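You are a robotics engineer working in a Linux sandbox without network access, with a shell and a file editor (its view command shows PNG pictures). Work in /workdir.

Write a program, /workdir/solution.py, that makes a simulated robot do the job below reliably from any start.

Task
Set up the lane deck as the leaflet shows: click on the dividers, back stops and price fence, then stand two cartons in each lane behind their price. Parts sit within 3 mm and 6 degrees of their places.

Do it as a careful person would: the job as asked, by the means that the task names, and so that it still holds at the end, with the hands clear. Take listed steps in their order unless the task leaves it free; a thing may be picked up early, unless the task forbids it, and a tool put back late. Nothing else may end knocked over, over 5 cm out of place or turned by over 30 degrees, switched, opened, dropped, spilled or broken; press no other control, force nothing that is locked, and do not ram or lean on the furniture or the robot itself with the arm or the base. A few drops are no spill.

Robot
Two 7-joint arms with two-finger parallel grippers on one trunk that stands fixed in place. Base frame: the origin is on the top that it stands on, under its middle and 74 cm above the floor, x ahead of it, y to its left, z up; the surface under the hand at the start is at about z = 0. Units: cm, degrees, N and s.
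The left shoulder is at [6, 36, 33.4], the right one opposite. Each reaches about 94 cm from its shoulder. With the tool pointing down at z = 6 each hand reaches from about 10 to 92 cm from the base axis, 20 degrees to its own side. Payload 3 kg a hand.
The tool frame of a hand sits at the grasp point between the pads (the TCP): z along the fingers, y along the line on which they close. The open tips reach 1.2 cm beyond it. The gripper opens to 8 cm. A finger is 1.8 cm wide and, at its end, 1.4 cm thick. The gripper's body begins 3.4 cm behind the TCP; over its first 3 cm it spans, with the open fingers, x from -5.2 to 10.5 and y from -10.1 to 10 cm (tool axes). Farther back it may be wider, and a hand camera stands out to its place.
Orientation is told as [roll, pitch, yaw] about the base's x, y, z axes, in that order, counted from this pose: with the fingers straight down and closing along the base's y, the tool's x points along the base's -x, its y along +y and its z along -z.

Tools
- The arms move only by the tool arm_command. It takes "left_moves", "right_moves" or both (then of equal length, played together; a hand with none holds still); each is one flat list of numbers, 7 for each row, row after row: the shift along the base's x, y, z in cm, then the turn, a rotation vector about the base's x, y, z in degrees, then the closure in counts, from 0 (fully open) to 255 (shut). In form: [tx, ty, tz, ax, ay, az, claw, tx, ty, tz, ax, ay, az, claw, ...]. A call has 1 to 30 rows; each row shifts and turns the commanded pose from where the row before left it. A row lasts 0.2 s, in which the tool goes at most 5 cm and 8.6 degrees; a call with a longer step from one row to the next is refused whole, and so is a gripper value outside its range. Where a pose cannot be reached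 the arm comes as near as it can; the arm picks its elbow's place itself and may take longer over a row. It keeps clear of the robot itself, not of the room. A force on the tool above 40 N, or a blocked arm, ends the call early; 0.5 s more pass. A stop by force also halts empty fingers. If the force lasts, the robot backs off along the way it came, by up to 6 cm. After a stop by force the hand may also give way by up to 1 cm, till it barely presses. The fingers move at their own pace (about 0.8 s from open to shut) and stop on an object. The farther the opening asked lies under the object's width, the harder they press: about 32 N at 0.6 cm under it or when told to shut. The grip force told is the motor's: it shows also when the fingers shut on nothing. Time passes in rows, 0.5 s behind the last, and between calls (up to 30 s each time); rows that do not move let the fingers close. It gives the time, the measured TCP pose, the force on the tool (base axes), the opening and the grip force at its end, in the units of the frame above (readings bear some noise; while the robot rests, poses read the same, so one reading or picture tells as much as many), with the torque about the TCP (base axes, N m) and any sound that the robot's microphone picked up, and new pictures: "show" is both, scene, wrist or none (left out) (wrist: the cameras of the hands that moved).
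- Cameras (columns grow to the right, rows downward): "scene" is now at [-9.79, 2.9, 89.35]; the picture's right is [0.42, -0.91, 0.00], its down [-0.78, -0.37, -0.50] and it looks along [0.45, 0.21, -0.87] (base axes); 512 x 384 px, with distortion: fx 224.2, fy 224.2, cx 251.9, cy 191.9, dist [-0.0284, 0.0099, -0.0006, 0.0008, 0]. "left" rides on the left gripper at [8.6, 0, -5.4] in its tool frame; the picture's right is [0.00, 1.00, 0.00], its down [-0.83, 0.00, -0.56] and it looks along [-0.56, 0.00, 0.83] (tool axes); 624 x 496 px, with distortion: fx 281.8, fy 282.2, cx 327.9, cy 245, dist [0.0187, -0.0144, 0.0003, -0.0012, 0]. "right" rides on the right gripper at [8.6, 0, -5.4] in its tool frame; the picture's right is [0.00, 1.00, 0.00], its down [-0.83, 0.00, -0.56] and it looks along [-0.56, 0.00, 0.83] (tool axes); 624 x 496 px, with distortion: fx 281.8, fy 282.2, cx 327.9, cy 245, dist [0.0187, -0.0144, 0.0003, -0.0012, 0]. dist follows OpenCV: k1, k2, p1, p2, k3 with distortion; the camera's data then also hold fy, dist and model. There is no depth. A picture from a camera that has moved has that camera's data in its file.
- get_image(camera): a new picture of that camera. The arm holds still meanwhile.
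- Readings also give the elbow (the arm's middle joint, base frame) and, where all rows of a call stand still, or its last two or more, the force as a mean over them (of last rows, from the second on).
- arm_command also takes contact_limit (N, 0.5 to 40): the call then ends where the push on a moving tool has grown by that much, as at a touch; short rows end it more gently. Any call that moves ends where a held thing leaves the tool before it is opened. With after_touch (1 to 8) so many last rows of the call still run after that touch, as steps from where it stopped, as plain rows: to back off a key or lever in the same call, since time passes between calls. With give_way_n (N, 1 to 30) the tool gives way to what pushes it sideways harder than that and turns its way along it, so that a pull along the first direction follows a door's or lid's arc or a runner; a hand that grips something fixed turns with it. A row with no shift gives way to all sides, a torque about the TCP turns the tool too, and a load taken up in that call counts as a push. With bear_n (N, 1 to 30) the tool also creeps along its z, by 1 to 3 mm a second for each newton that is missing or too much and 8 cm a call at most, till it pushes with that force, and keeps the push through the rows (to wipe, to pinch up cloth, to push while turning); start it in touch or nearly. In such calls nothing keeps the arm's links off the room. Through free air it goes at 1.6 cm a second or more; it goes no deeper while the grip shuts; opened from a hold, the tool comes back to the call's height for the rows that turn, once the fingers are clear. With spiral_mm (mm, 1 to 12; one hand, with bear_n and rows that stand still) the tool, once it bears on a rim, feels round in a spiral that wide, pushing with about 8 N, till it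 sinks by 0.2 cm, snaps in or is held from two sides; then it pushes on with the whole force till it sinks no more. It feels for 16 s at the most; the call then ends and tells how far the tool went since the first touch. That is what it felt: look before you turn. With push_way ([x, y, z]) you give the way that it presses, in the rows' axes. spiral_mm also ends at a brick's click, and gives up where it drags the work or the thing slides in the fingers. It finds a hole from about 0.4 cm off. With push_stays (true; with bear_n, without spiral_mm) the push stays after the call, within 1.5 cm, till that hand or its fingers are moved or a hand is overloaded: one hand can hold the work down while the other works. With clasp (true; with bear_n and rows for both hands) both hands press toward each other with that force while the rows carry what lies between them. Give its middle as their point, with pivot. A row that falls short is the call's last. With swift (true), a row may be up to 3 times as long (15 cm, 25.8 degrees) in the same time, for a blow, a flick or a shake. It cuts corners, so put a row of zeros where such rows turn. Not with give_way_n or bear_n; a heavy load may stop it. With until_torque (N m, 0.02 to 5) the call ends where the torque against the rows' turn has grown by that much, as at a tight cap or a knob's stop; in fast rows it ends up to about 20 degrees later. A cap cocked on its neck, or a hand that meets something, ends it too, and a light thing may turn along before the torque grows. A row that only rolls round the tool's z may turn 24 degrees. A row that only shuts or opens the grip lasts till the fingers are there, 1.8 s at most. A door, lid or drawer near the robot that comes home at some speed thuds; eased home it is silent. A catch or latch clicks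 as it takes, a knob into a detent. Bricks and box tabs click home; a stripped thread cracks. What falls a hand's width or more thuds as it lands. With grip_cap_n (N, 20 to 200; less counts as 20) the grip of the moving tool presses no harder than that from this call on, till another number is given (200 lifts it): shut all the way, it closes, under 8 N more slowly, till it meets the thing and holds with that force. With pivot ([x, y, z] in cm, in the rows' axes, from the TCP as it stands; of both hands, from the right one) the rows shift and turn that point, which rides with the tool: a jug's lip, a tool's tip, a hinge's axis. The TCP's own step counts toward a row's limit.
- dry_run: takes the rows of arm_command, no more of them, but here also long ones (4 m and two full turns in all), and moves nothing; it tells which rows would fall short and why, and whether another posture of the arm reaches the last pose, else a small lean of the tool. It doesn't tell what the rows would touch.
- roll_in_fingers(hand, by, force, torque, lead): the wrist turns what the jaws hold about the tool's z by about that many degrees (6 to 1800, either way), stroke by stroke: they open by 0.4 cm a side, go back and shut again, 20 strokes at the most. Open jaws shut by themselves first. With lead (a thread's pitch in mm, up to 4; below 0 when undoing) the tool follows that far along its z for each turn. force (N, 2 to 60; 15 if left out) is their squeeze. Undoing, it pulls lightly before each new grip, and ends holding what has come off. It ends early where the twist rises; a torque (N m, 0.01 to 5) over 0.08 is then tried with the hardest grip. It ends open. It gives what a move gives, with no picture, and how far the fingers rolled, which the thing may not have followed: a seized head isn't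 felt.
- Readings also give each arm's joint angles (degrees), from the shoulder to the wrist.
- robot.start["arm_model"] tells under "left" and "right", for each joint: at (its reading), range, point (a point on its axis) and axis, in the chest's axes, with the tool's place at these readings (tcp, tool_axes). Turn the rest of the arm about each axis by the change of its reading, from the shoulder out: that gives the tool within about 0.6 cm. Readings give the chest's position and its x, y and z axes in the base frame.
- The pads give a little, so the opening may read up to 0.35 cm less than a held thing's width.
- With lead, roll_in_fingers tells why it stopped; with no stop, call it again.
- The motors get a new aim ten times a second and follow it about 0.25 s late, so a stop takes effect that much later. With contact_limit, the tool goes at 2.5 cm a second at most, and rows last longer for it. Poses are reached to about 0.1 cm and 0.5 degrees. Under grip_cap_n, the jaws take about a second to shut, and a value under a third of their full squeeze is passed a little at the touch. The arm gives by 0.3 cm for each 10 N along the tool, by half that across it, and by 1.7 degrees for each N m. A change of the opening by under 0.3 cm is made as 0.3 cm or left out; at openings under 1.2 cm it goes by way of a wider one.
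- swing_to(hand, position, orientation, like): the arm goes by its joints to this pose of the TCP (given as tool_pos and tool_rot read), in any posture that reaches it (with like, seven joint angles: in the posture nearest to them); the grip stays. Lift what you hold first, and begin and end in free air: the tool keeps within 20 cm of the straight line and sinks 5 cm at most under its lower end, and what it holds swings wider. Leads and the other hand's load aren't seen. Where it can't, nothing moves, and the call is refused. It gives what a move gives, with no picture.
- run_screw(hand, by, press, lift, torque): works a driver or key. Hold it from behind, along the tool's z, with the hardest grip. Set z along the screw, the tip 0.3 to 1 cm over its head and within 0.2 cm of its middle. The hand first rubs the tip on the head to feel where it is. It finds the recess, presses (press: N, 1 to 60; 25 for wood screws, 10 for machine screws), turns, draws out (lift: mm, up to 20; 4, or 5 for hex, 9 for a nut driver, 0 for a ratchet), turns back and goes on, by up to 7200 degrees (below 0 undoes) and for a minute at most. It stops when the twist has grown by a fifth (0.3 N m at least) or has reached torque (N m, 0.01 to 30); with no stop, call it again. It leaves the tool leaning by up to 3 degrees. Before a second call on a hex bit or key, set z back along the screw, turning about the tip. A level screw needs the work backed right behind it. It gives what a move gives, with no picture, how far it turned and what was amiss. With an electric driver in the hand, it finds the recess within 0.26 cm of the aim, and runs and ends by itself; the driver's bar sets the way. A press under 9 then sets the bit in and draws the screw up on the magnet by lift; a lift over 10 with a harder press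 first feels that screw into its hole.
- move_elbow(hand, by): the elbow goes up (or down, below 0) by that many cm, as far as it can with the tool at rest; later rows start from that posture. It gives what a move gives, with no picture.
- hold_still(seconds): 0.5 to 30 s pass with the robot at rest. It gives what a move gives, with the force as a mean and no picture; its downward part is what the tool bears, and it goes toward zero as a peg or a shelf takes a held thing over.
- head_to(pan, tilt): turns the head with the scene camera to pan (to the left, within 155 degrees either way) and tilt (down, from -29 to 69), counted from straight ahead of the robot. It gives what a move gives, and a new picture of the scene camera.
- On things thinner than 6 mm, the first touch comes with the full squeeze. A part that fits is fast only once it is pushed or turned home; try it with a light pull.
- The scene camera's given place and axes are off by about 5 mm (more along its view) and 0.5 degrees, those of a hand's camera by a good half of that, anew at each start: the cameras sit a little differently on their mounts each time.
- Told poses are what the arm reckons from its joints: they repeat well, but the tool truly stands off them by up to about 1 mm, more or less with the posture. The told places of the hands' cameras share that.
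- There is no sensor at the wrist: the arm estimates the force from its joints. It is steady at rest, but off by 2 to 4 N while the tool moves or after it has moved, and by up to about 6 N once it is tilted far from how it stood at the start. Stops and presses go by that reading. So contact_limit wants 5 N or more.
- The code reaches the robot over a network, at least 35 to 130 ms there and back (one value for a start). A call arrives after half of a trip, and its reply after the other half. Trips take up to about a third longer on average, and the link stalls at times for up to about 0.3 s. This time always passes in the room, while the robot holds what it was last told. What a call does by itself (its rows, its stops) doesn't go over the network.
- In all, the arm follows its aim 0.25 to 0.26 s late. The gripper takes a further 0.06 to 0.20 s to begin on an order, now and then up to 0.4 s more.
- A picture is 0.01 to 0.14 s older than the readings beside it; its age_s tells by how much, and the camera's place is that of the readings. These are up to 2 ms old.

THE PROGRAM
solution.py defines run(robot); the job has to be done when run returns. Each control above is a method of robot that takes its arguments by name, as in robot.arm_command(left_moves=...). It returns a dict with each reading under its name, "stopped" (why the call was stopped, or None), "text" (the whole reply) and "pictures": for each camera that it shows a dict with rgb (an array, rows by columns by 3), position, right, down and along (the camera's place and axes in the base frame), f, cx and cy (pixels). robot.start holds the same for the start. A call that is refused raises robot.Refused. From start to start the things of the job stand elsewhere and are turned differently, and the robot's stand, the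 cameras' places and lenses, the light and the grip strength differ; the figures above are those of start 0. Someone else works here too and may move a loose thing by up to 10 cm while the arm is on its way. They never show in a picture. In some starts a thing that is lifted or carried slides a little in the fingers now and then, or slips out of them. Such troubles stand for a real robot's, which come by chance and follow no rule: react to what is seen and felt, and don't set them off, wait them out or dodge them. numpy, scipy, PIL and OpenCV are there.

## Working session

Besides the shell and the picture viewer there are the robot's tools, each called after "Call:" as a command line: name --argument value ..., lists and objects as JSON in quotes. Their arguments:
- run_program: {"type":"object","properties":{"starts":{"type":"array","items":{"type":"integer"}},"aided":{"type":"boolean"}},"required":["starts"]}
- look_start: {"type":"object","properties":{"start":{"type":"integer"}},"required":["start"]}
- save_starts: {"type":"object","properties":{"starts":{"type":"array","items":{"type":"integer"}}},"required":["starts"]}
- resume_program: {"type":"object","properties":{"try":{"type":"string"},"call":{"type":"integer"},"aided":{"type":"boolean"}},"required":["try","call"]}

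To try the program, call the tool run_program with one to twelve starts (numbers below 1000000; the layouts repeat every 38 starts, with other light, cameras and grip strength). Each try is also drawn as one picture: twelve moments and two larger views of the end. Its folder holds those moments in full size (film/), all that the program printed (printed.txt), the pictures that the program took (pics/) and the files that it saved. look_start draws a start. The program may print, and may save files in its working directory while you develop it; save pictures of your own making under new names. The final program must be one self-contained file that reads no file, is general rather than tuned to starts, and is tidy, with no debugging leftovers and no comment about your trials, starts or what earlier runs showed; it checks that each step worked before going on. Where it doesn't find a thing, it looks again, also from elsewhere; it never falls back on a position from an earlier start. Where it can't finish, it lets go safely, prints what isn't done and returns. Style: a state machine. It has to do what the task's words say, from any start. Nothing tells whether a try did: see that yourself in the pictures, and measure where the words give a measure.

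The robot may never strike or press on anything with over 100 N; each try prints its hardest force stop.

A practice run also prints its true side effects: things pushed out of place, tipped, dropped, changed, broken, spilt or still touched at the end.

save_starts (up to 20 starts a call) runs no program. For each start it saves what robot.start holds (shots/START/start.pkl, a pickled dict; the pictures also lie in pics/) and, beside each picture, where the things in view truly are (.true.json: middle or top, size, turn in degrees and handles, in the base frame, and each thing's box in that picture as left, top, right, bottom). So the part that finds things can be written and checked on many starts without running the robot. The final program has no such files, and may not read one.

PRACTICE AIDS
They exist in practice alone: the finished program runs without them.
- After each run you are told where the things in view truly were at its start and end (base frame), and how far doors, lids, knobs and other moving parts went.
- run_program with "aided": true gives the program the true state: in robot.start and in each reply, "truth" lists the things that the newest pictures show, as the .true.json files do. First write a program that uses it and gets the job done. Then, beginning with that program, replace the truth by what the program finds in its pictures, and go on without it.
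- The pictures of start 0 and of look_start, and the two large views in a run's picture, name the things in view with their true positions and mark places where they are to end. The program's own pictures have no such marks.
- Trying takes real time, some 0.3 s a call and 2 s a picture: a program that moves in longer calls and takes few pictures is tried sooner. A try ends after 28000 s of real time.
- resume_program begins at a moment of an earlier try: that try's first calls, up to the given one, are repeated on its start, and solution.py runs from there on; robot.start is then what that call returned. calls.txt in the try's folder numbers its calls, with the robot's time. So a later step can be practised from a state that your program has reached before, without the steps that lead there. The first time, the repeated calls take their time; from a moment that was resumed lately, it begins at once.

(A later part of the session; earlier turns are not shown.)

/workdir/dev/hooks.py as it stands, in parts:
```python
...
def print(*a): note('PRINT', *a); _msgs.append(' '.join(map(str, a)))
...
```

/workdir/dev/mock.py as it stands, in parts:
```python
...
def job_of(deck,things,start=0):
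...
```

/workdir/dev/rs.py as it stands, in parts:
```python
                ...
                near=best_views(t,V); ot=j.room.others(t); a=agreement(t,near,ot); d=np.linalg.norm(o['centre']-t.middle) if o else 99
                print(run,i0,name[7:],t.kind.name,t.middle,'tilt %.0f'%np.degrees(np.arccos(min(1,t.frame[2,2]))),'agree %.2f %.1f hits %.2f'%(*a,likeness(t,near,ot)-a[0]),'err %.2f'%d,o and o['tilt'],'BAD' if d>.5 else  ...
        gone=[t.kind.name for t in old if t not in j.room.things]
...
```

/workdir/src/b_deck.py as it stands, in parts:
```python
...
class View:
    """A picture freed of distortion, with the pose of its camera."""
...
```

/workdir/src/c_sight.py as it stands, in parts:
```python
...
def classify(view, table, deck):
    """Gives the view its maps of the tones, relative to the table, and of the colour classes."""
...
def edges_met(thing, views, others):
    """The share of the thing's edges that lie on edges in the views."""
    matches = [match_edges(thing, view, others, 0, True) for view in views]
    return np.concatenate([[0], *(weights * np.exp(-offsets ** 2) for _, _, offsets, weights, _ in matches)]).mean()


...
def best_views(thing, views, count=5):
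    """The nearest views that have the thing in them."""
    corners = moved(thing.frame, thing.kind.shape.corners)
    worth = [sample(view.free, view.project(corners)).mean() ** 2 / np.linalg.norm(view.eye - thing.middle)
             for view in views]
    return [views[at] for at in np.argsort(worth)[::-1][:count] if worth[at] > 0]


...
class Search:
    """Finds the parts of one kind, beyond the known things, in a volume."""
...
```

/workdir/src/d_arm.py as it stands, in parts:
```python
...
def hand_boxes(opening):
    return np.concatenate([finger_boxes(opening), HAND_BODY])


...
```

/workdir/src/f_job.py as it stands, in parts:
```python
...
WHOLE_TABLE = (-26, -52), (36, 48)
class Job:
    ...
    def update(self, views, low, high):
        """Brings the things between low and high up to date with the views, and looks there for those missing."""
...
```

```bash
cd /workdir && grep -n -E "PRINT|^STATE (search|inspect|take)|flush block carton \[" runs/037_start80/notes.txt | head -24 | cut -c1-140
```

```text
51:STATE take_stock 
175:PRINT the divider 2 did not click
187:PRINT the divider 2 did not click
205:STATE search_near 
222:   agree update flush block carton [ 47.39 -25.19   3.5 ] 0.81 1.90 
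235:STATE search_table 
268:   agree update flush block carton [ 47.39 -25.19   3.5 ] 0.80 4.94 
340:STATE inspect 
351:   agree update flush block carton [ 47.41 -25.21   3.5 ] 0.92 1.71 
364:   agree update flush block carton [ 48.57 -32.13   4.15] 0.66 0.73 
483:STATE inspect 
494:   agree update flush block carton [ 47.32 -25.11   3.5 ] 0.88 1.73 
507:   agree update flush block carton [ 48.45 -32.48   4.15] 0.73 0.75 
535:STATE inspect 
546:   agree update flush block carton [ 47.34 -25.04   3.5 ] 0.88 1.75 
559:   agree update flush block carton [ 48.38 -32.5    4.15] 0.78 0.73 
561:  PLAN Move left flush block carton [ 47.35 -25.05   3.5 ] -> rear flush block carton [32.47 -7.87  1.4 ] grip [0. 0. 7.] 3.6 z [ 0.  0.
568:   agree approach flush block carton [ 47.47 -25.1    3.5 ] 0.84 1.00 
570:   agree approach flush block carton [ 48.4  -32.52   4.15] 0.42 0.64 
600:   agree approach flush block carton [ 48.4  -32.52   4.15] 0.67 0.42 
656:   agree approach flush block carton [ 48.4  -32.52   4.15] 0.48 0.65 
675:STATE inspect 
686:   agree update flush block carton [32.47 -7.87  4.9 ] 0.89 2.93 at place
699:   agree update flush block carton [ 48.4  -32.52   4.15] 0.54 1.44 
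```

View /workdir/tmp/m.png

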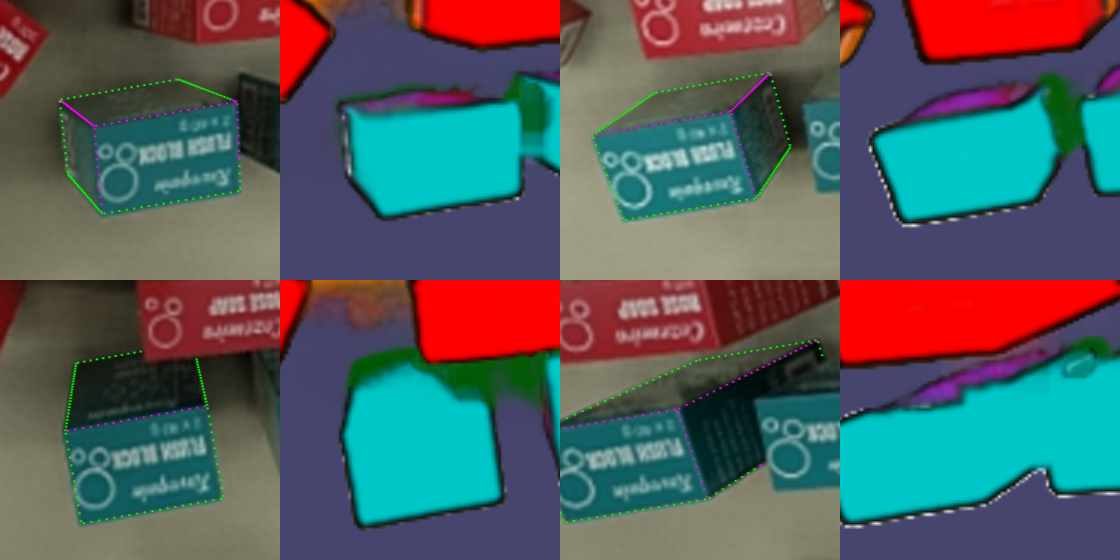

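```bash
cd /workdir && cat > tmp/q49.py <<'EOF'
from dev.mock import *
import dev.mock as M, itertools, sys
def view_of(e):
    p=dict(e['pic']); p['rgb']=cv2.imdecode(p['rgb'],1)
    v=View(p,e['mount'],e['tool']@hand_boxes(e['opening'])[:7]); classify(v,e['table'],e['deck']); return v
Lg=L('/workdir/runs/037_start80/log.pkl')
g=[e for e in Lg if e['name']=='search_table'][:12]
j=job_of(g[0]['deck'],g[0]['things']); V=[view_of(e) for e in g]
old=Search.best
def best(s,fits,w,least):
    for sc,t in sorted(fits,key=lambda f:-f[0])[:7]:
        near=best_views(t,s.views); print('  %.2f'%sc,t.middle,'tilt %.0f'%np.degrees(np.arccos(min(1,abs(t.frame[2,2])))),'low %.2f'%t.lowest,'edges %.2f'%edges_met(t,near,s.known))
    print(); return old(s,fits,w,least)
Search.best=best
j.update(V,*WHOLE_TABLE)
EOF
python3 -m tmp.q49; sed -n '152,190p' runs/037_start80/notes.txt | grep -v "agree " | sed -E 's/ e [0-9.]+ q \[[^]]*\]//; s/joints allow[^|]*\|//' | cut -c1-210
```

```text
  0.66 [ 48.32 -33.12   3.5 ] tilt 0 low -0.00 edges 0.76
  0.57 [ 48.77 -32.4    2.75] tilt 90 low -0.00 edges 0.31
  0.55 [ 48.62 -31.88   2.75] tilt 90 low -0.00 edges 0.35
  0.54 [ 48.88 -32.59   2.75] tilt 90 low -0.00 edges 0.34
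  0.50 [ 48.9  -33.34   3.5 ] tilt 0 low -0.00 edges 0.36
  0.48 [ 48.96 -33.08   3.5 ] tilt 0 low -0.00 edges 0.29
  0.47 [ 48.92 -34.19   2.75] tilt 90 low -0.00 edges 0.39

  0.67 [ 48.57 -32.13   4.15] tilt 85 low 0.83 edges 0.40
  0.66 [ 48.32 -33.12   3.5 ] tilt 0 low -0.00 edges 0.76
  0.64 [ 48.21 -31.79   5.28] tilt 69 low 1.15 edges 0.42
  0.62 [ 48.18 -31.97   5.97] tilt 42 low 1.24 edges 0.34
  0.60 [ 48.77 -33.16   4.02] tilt 69 low -0.02 edges 0.44
  0.57 [ 48.77 -32.4    2.75] tilt 90 low -0.00 edges 0.31
  0.57 [ 48.61 -32.2    2.75] tilt 90 low -0.00 edges 0.33

  #129 arm_c right rows=11 t=227.5 [29.02, 32.33, 8.07] [0.2, -15.2, -178.0] F [0.3, -2.0, 2.0] w 2.02
  #130 picture 27 right
    TRUTH approach divider off(tool) [-0.01 -0.06  0.  ] tilt 0 yaw -88.0 mine -88.1 
  #131 arm_c right rows=3 t=229.2 [28.71, 32.23, 6.09] [0.1, -15.2, -178.0] F [-0.6, 0.3, 2.4] w 2.02
  #132 arm_c right rows=6 t=231.0 [28.76, 32.22, 3.13] [0.1, -15.2, -178.0] F [0.8, 0.5, 2.4] w 2.02
STATE grip 
  #133 arm_c right rows=1 t=232.1 [28.72, 32.21, 3.14] [0.0, -15.2, -178.5] F [1.9, 0.6, 3.3] w 0.24
STATE carry 
  #134 arm_c right rows=17 t=236.2 [33.34, 3.59, 6.29] [0.0, -15.5, 179.5] F [0.4, 1.3, 2.2] w 0.24
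STATE aim 
  #135 picture 28 right
    TRUTH aim divider off(tool) [ 0.49  0.01 -0.19] tilt 0 yaw -90.0 mine -90.2 FAR
  AIM divider slide [-0.16  0.06  0.03  0.01  0.04  0.2 ] deck [-0.01 -0.05 -0.04 -0.07 -0.09 -0.18]
STATE click 
  #136 arm_c right rows=2 t=237.7 [33.6, 3.68, 5.52] [0.1, -15.0, 179.6] F [-0.6, -0.3, 2.1] w 0.24
  #137 arm_c right rows=4 t=239.1 [33.69, 3.74, 5.29] [0.1, -15.1, 179.5] F [-1.6, -1.7, 12.9] w 0.24
  #138 arm_c right rows=3 t=255.9 [33.8, 3.7, 5.2] [-0.1, -15.0, 178.6] F [-2.3, 0.3, 8.3] w 0.24
    TEXT right  the right tool went since the first touch: [0.12, -0.05, -0.08]
  #139 arm_c right rows=1 t=256.8 [33.8, 3.7, 5.2] [-0.1, -15.0, 178.6] F [-2.2, 0.2, 8.1] w 0.24
  #140 arm_c right rows=3 t=258.0 [33.58, 3.69, 6.16] [0.0, -15.5, -179.2] F [-0.4, 1.1, 1.1] w 0.24
PRINT the divider 2 did not click
STATE aim 
  #141 picture 29 right
    TRUTH aim divider off(tool) [ 0.61 -0.04 -0.23] tilt 1 yaw -89.0 mine -89.1 FAR
  AIM divider slide [-0.01 -0.01 -0.01 -0.01  0.04  0.09] deck [ 0.01 -0.05 -0.04 -0.06 -0.09 -0.07]
STATE click 
  #142 arm_c right rows=2 t=259.5 [33.7, 3.64, 5.47] [0.0, -15.2, 179.9] F [1.4, 2.5, 1.7] w 0.24
  #143 arm_c right rows=4 t=260.9 [33.75, 3.68, 5.22] [0.0, -15.1, 179.8] F [-3.3, -2.1, 13.0] w 0.24
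  #144 arm_c right rows=3 t=277.8 [33.78, 3.69, 5.11] [0.0, -14.9, -179.2] F [-2.0, -0.5, 14.1] w 0.24
    TEXT right  the right tool went since the first touch: [0.03, 0.02, -0.09]
  #145 arm_c right rows=1 t=278.6 [33.8, 3.67, 5.11] [0.1, -14.8, -179.2] F [-2.7, -1.5, 13.1] w 0.24
  #146 arm_c right rows=3 t=279.8 [33.64, 3.69, 6.03] [0.2, -15.3, 179.2] F [0.1, 1.4, 0.7] w 0.24
PRINT the divider 2 did not click
STATE reroute 4
  PLAN Move right divider [33.4   3.67  4.92] -> None [45.39  7.97  0.  ] grip [0.23 0.02 3.11] 0.3 z [-0.26  0.   -0.96] cost 2.7 cpu 0.2
STATE carry 
```

```bash
cd /workdir && cp -r src bak/src_14 && wc -l src/*.py && cat src/d_arm.py
```

```text
    94 src/a_geometry.py
   174 src/b_deck.py
    79 src/c_shapes.py
   571 src/c_sight.py
   290 src/d_arm.py
   535 src/e_plan.py
   566 src/f_job.py
  2309 total


# ---------------------------------------------------------------------------------------- the arms

TOOL_DOWN = np.diag([-1.0, 1.0, -1.0, 1.0])
CAMERA_ON_TOOL = pose((8.6, 0, -5.4), unit(np.array([[0, 1, 0], [-0.83, 0, -0.56], [-0.56, 0, 0.83]])).T)
FULL_OPENING = 8.0
HAND_BODY = np.array([
    box(-2.1, 2.1, -10.4, 10.4, -10.3, -3.3),       # palm
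    box(-5.4, 3.3, -2.0, 2.0, -10.3, -4.2),         # block beside the palm
    box(7.3, 11.5, -2.4, 2.4, -8.5, -4.4),          # camera
    box(2.0, 8.0, -1.2, 1.2, -10.3, -6.0),          # its stalk
    box(-5.5, 5.5, -5.5, 5.5, -29.0, -10.3)])       # flange and wrist


def finger_boxes(opening):
    half = opening / 2
    return np.array([box(-wide, wide, side * (half + inner), side * (half + outer), *span)
                     for side in (1, -1)
                     for wide, inner, outer, span in ((0.9, 0.0, 1.45, (0.0, 1.25)), (1.0, 0.0, 1.85, (-1.0, 0.0)),
                                                      (1.1, 0.1, 2.6, (-3.4, -1.0)))])


def hand_boxes(opening):
    return np.concatenate([finger_boxes(opening), HAND_BODY])


def tool_pose(position, roll_pitch_yaw):
    return pose(position, Rotation.from_euler('xyz', roll_pitch_yaw, degrees=True).as_matrix()) @ TOOL_DOWN


def yaw_and_lean(tools):
    """Splits tool orientations into a turn about the vertical and a lean (rotation vector) before it."""
    quaternion = Rotation.from_matrix((tools @ TOOL_DOWN)[..., :3, :3]).as_quat()
    yaw = 2 * np.degrees(np.arctan2(quaternion[..., 2], quaternion[..., 3]))
    upright = Rotation.from_rotvec(np.multiply.outer(yaw, (0, 0, 1)), degrees=True)
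    return yaw, (upright.inv() * Rotation.from_quat(quaternion)).as_rotvec(degrees=True)


class Chain:
    """The kinematics of one arm."""

    def __init__(self, model, start):
        chest = pose(start['chest position'], np.array(start['chest axes']).T)
        self.zero, self.limits = np.array(model['at']), np.array(model['range'])
        self.points = moved(chest, model['point'])
        self.axes = unit(np.array(model['axis']) @ chest[:3, :3].T)
        self.tool = chest @ pose(model['tcp'], np.array(model['tool_axes']).T)
        self.shoulder = self.points[0]
        self.sense = np.sign(self.axes[0, 2])

    def forward(self, joints):
        """The tool's pose and the joints' points and axes, for rows of joint angles."""
        angles = np.radians(joints - self.zero)[..., None, None]
        turn, place = np.eye(3), np.zeros((len(joints), 3))
        points, axes = [], []
        for index, (point, axis) in enumerate(zip(self.points, self.axes)):
            cross = np.cross(np.eye(3), axis)
            points.append(place + turn @ point)
            angle = angles[:, index]
            turn = turn @ (np.eye(3) + np.sin(angle) * cross + (1 - np.cos(angle)) * (cross @ cross))
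            place = points[-1] - turn @ point
            axes.append(turn @ axis)
        frames = np.tile(np.eye(4), (len(joints), 1, 1))
        frames[:, :3, :3], frames[:, :3, 3] = turn, place
        return frames @ self.tool, np.stack(points, 1), np.stack(axes, 1)

    def bearing(self, tools):
        """The direction from the shoulder to the wrist."""
        wrist = tools[..., :3, 3] - 20 * tools[..., :3, 2] - self.shoulder
        return np.degrees(np.arctan2(wrist[..., 1], wrist[..., 0]))

    def solve(self, tools, seeds=None):
        """Joint angles with the elbow up for these poses, and the strain of each (inf: out of reach)."""
        tools = np.asarray(tools)
        low, high = self.limits[:, 0] + 4, self.limits[:, 1] - (4, 4, 4, 2, 4, 4, 4)
        if seeds is None:
            bearing = self.bearing(tools)
            seeds = np.tile([0.0, 15, 0, 120, 0, 45, 0], (len(tools), 1))
            seeds[:, 0] = self.sense * bearing
            seeds[:, 6] = wrap(self.sense * (bearing - yaw_and_lean(tools)[0]), self.limits[6].mean())
        joints = np.clip(seeds, low, high)
        for iteration in range(36):
            reached, points, axes = self.forward(joints)
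            turn = Rotation.from_matrix(tools[:, :3, :3] @ reached[:, :3, :3].transpose(0, 2, 1)).as_rotvec()
            error = np.c_[tools[:, :3, 3] - reached[:, :3, 3], 20 * turn]
            jacobian = np.concatenate([np.cross(axes, reached[:, None, :3, 3] - points), 20 * axes], 2)
            jacobian = np.radians(jacobian.transpose(0, 2, 1))
            pull = 0.5 * (np.clip(joints, low + 6, high - 6) - joints)
            pull[:, 2] -= 0.08 * joints[:, 2]
            pull *= iteration < 30
            rest = error[..., None] - jacobian @ pull[..., None]
            gram = jacobian @ jacobian.transpose(0, 2, 1) + 3e-4 * np.eye(6)
            step = pull + (jacobian.transpose(0, 2, 1) @ np.linalg.solve(gram, rest))[..., 0]
            joints = np.clip(joints + step / np.maximum(1, np.abs(step).max(1, keepdims=True) / 15), low, high)
        margin = np.minimum(joints - low, high - joints)
        margin[:, 3] = np.minimum(2 * margin[:, 3], joints[:, 3] - 35)
        drop = np.maximum(0, self.shoulder[2] + 12 - points[:, 3, 2])
        strain = (np.maximum(0, 1 - margin / 20) ** 2).sum(1) * 3 + (joints[:, 2] / 45) ** 2 + (drop / 8) ** 2
        return joints, np.where((np.linalg.norm(error, axis=1) < 0.05) & (margin[:, 3] >= 0), strain, np.inf)

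    def link_boxes(self, joints):
        """Boxes round the upper arm, the forearm and the wrist."""
        _, points, axes = self.forward(joints)
        wrist_end = points[:, 6] + axes[:, 6] * ((points[:, 5] - points[:, 6]) * axes[:, 6]).sum(1, keepdims=True)
        links = ((points[:, 1], points[:, 3], axes[:, 3], 8.0), (points[:, 3], points[:, 4], axes[:, 3], 8.5),
                 (points[:, 5], wrist_end, axes[:, 5], 6.0))
        boxes = np.tile(np.eye(4), (len(joints), len(links), 1, 1))
        for index, (first, second, across, radius) in enumerate(links):
            along = unit(second - first)
            columns = ((second - first) / 2 + 5.5 * along, radius * across, radius * np.cross(along, across))
            boxes[:, index, :3] = np.stack(columns + ((first + second) / 2,), axis=2)
        return boxes

    def sweep(self, first, second, first_joints, second_joints, pace=3.8):
        """Poses from one to the other, round the shoulder and the way that the wrist can turn."""
        ends = np.array([first, second])
        yaw, lean = yaw_and_lean(ends)
        yaw = wrap(yaw, self.bearing(ends) - self.sense * np.array([first_joints[6], second_joints[6]]))
        way = np.linspace(*ends[:, :3, 3], 400) - self.shoulder
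        radius = np.hypot(way[:, :1], way[:, 1:2])
        way[:, :2] *= np.maximum(1, np.linspace(*np.minimum(radius[[0, -1]], 38), 400) / radius)
        gone = np.r_[0, np.cumsum(np.linalg.norm(np.diff(way, axis=0), axis=1) + 1e-9)]
        turns = np.c_[yaw, lean]
        count = math.ceil(max(gone[-1] / pace, np.linalg.norm(turns[1] - turns[0]) / 7.5, 1))
        places = np.transpose([np.interp(np.linspace(0, gone[-1], count + 1), gone, column) for column in way.T])
        return [shift(*self.shoulder + place) @ spin(z=turn[0]) @ spin(*turn[1:]) @ TOOL_DOWN
                for place, turn in zip(places, np.linspace(*turns, count + 1))][1:]


def raised(frame, height):
    return shift(z=height) @ frame


def line(first, second, pace=3.8):
    """Poses on the straight way from one to the other, one for each row."""
    step = step_between(first, second)
    length, angle = apart(first, second)
    count = math.ceil(max(length / pace, angle / (2 * pace)) - 1e-3)
    return [pose(first[:3, 3] + share * step[:3], (spin(*share * step[3:]) @ first)[:3, :3])
            for share in np.linspace(0, 1, count + 1)[1:]]


class Arm:
    """One arm with its gripper and its camera."""

    def __init__(self, robot, name, readings):
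        self.robot, self.name, self.readings = robot, name, readings
        self.chain = Chain(robot.start['arm_model'][name], robot.start)
        self.side = np.sign(self.chain.shoulder[1])
        self.rest = tool_pose(self.chain.shoulder + (6, 54 * self.side, 6), (0, 0, 70 * self.side))
        self.ready = tool_pose(self.chain.shoulder + (42, -8 * self.side, 10), (0, 0, 0))
        self.aim, self.claw, self.halted, self.last_sound = self.tool, 0, False, None
        self.mount, self.table = np.eye(4), None
        self.partner, self.waiting, self.pops = None, False, []

    def read(self, what):
        return np.array(self.readings[f'{self.name}_{what}'], float)

    @property
    def tool(self):
        return tool_pose(self.read('tool_pos'), self.read('tool_rot'))

    @property
    def joints(self):
        return self.read('joint angles')

    @property
    def opening(self):
        return float(self.read('gripper_width'))

    @property
    def parked(self):
        return apart(self.tool, self.rest)[0] < 5

    def boxes(self):
        return np.concatenate([self.tool @ hand_boxes(self.opening), self.chain.link_boxes(self.joints[None])[0]])

    def hand_as_thing(self):
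        shape = Shape(*(moved(part, CUBE) for part in hand_boxes(self.opening)))
        return Thing(Kind('hand', shape, PALE, [], False, 1), self.tool)

    @property
    def keep_out(self):
        """The room that the other arm takes up, unless it is parked or can be before this one moves."""
        return list(self.partner.boxes()) if self.partner.waiting or not (self.parked or self.partner.parked) else []

    @property
    def drift(self):
        """How far the joints stand off the posture with the elbow over the hand."""
        joints, strain = self.chain.solve([self.tool])
        return self.joints - joints[0] if np.isfinite(strain[0]) else np.zeros(7)

    def rows(self, path):
        return [value for a, b in zip([self.aim, *path], path) for value in (*step_between(a, b).tolist(), self.claw)]

    def send(self, path, **options):
        """Sends one row for each pose; notes a snap, and where the hand was when a part clicked earlier popped off."""
        reply = self.robot.arm_command(**{f'{self.name}_moves': self.rows(path)}, **options)
        self.readings.update(reply)
        fell_short = 'out of reach' in reply['text'] and np.greater(apart(self.tool, path[-1]), (0.3, 2)).any()
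        self.halted = bool(reply['stopped']) or fell_short
        for sound in re.findall(r'\b(snap|pop)', str(reply.get('heard'))):
            if sound == 'pop' and self.last_sound != 'snap':
                self.pops += [part for tool in (self.aim, *path) for part in tool @ hand_boxes(self.opening)]
            self.last_sound = sound
        self.aim = self.tool if self.halted else path[-1]

    def follow(self, path, **options):
        """Goes along the poses through free air; false if the arm was halted on the way."""
        for at in range(0, len(path), 30):
            self.send(path[at:at + 30], **options)
            if self.halted:
                return False
            # What the arm stands off its aim is made up for in the next rows; small misses would only make it hunt.
            distance, angle = apart(self.aim, self.tool)
            if distance < 0.5 and angle < 1.0 or at + 30 >= len(path):
                placed, turned = (self.tool if off else self.aim for off in (distance > 0.07, angle > 0.55))
                self.aim = pose(placed[:3, 3], turned[:3, :3])
        return True

    def go(self, target, pace=3.8, **options):
        return self.follow(line(self.aim, target, pace), **options)

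    def can_follow(self, path):
        corners = np.unique(np.linspace(0, len(path) - 1, 30).round().astype(int))
        try:
            reply = self.robot.dry_run(**{f'{self.name}_moves': self.rows([path[at] for at in corners])})
        except self.robot.Refused:
            return False
        return 'every row is in reach' in reply['text']

    def set_opening(self, opening):
        """Sets the opening that the fingers go to with the next rows."""
        self.claw = int(np.clip(round(255 * (1 - opening / FULL_OPENING)), 0, 255))

    def move_fingers(self, opening):
        self.set_opening(opening)
        self.send([self.aim])

    def press(self):
        """From a light touch, pushes down harder and harder till a snap is heard, giving way to the sides."""
        for depth in (0.48, *[0.16] * 6):
            aside = 0.012 * self.read('ft_force')[:2] * (depth < 0.4)
            self.send(line(self.aim, shift(*aside, -depth) @ self.aim, 0.16))
            if self.last_sound == 'snap' or self.halted or self.read('ft_force')[2] > 25:
                break
        self.ease()

    def feel_round(self):
        """Bears down in a spiral till the load sinks in."""
        self.send([self.aim] * 3, bear_n=20, spiral_mm=4, push_way=[0, 0, -1])
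        self.aim = self.tool
        self.ease()

    def ease(self):
        """Takes the downward push off the tool."""
        self.send([raised(self.aim, self.tool[2, 3] - self.aim[2, 3])])

    def raise_elbow(self):
        """Brings the elbow back over the hand, with the tool at rest."""
        sag = self.chain.forward(self.joints[None] - self.drift)[1][0, 3, 2] - self.read('elbow')[2]
        if sag > 2:
            self.readings.update(self.robot.move_elbow(hand=self.name, by=sag))

    def swing(self, joints):
        """Takes the posture nearest to these joint angles, with the tool where it is; this needs free air all round."""
        if np.abs(self.joints - joints).max() > 15:
            try:
                self.readings.update(self.robot.swing_to(hand=self.name, position=self.read('tool_pos').tolist(),
                                                         orientation=self.read('tool_rot').tolist(),
                                                         like=joints.tolist()))
                self.aim = self.tool
            except self.robot.Refused:
                print(f'the {self.name} arm keeps its posture')

    def untwist(self):
        self.swing(self.joints - self.drift)

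    def tuck(self):
        """Turns the shoulder to face ahead, which leaves the other hand the most room in front of it."""
        plain = self.joints - self.drift
        self.swing(plain + (plain[0] + 8 * self.side * self.chain.sense) * np.array([-1, 0, 1, 0, 0, 0, 0]))

    def picture(self, deck):
        picture = self.robot.get_image(camera=self.name)['pictures'][self.name]
        view = View(picture, self.mount, self.tool @ hand_boxes(self.opening)[:7])
        if self.table is not None:
            classify(view, self.table, deck)
        return view
```

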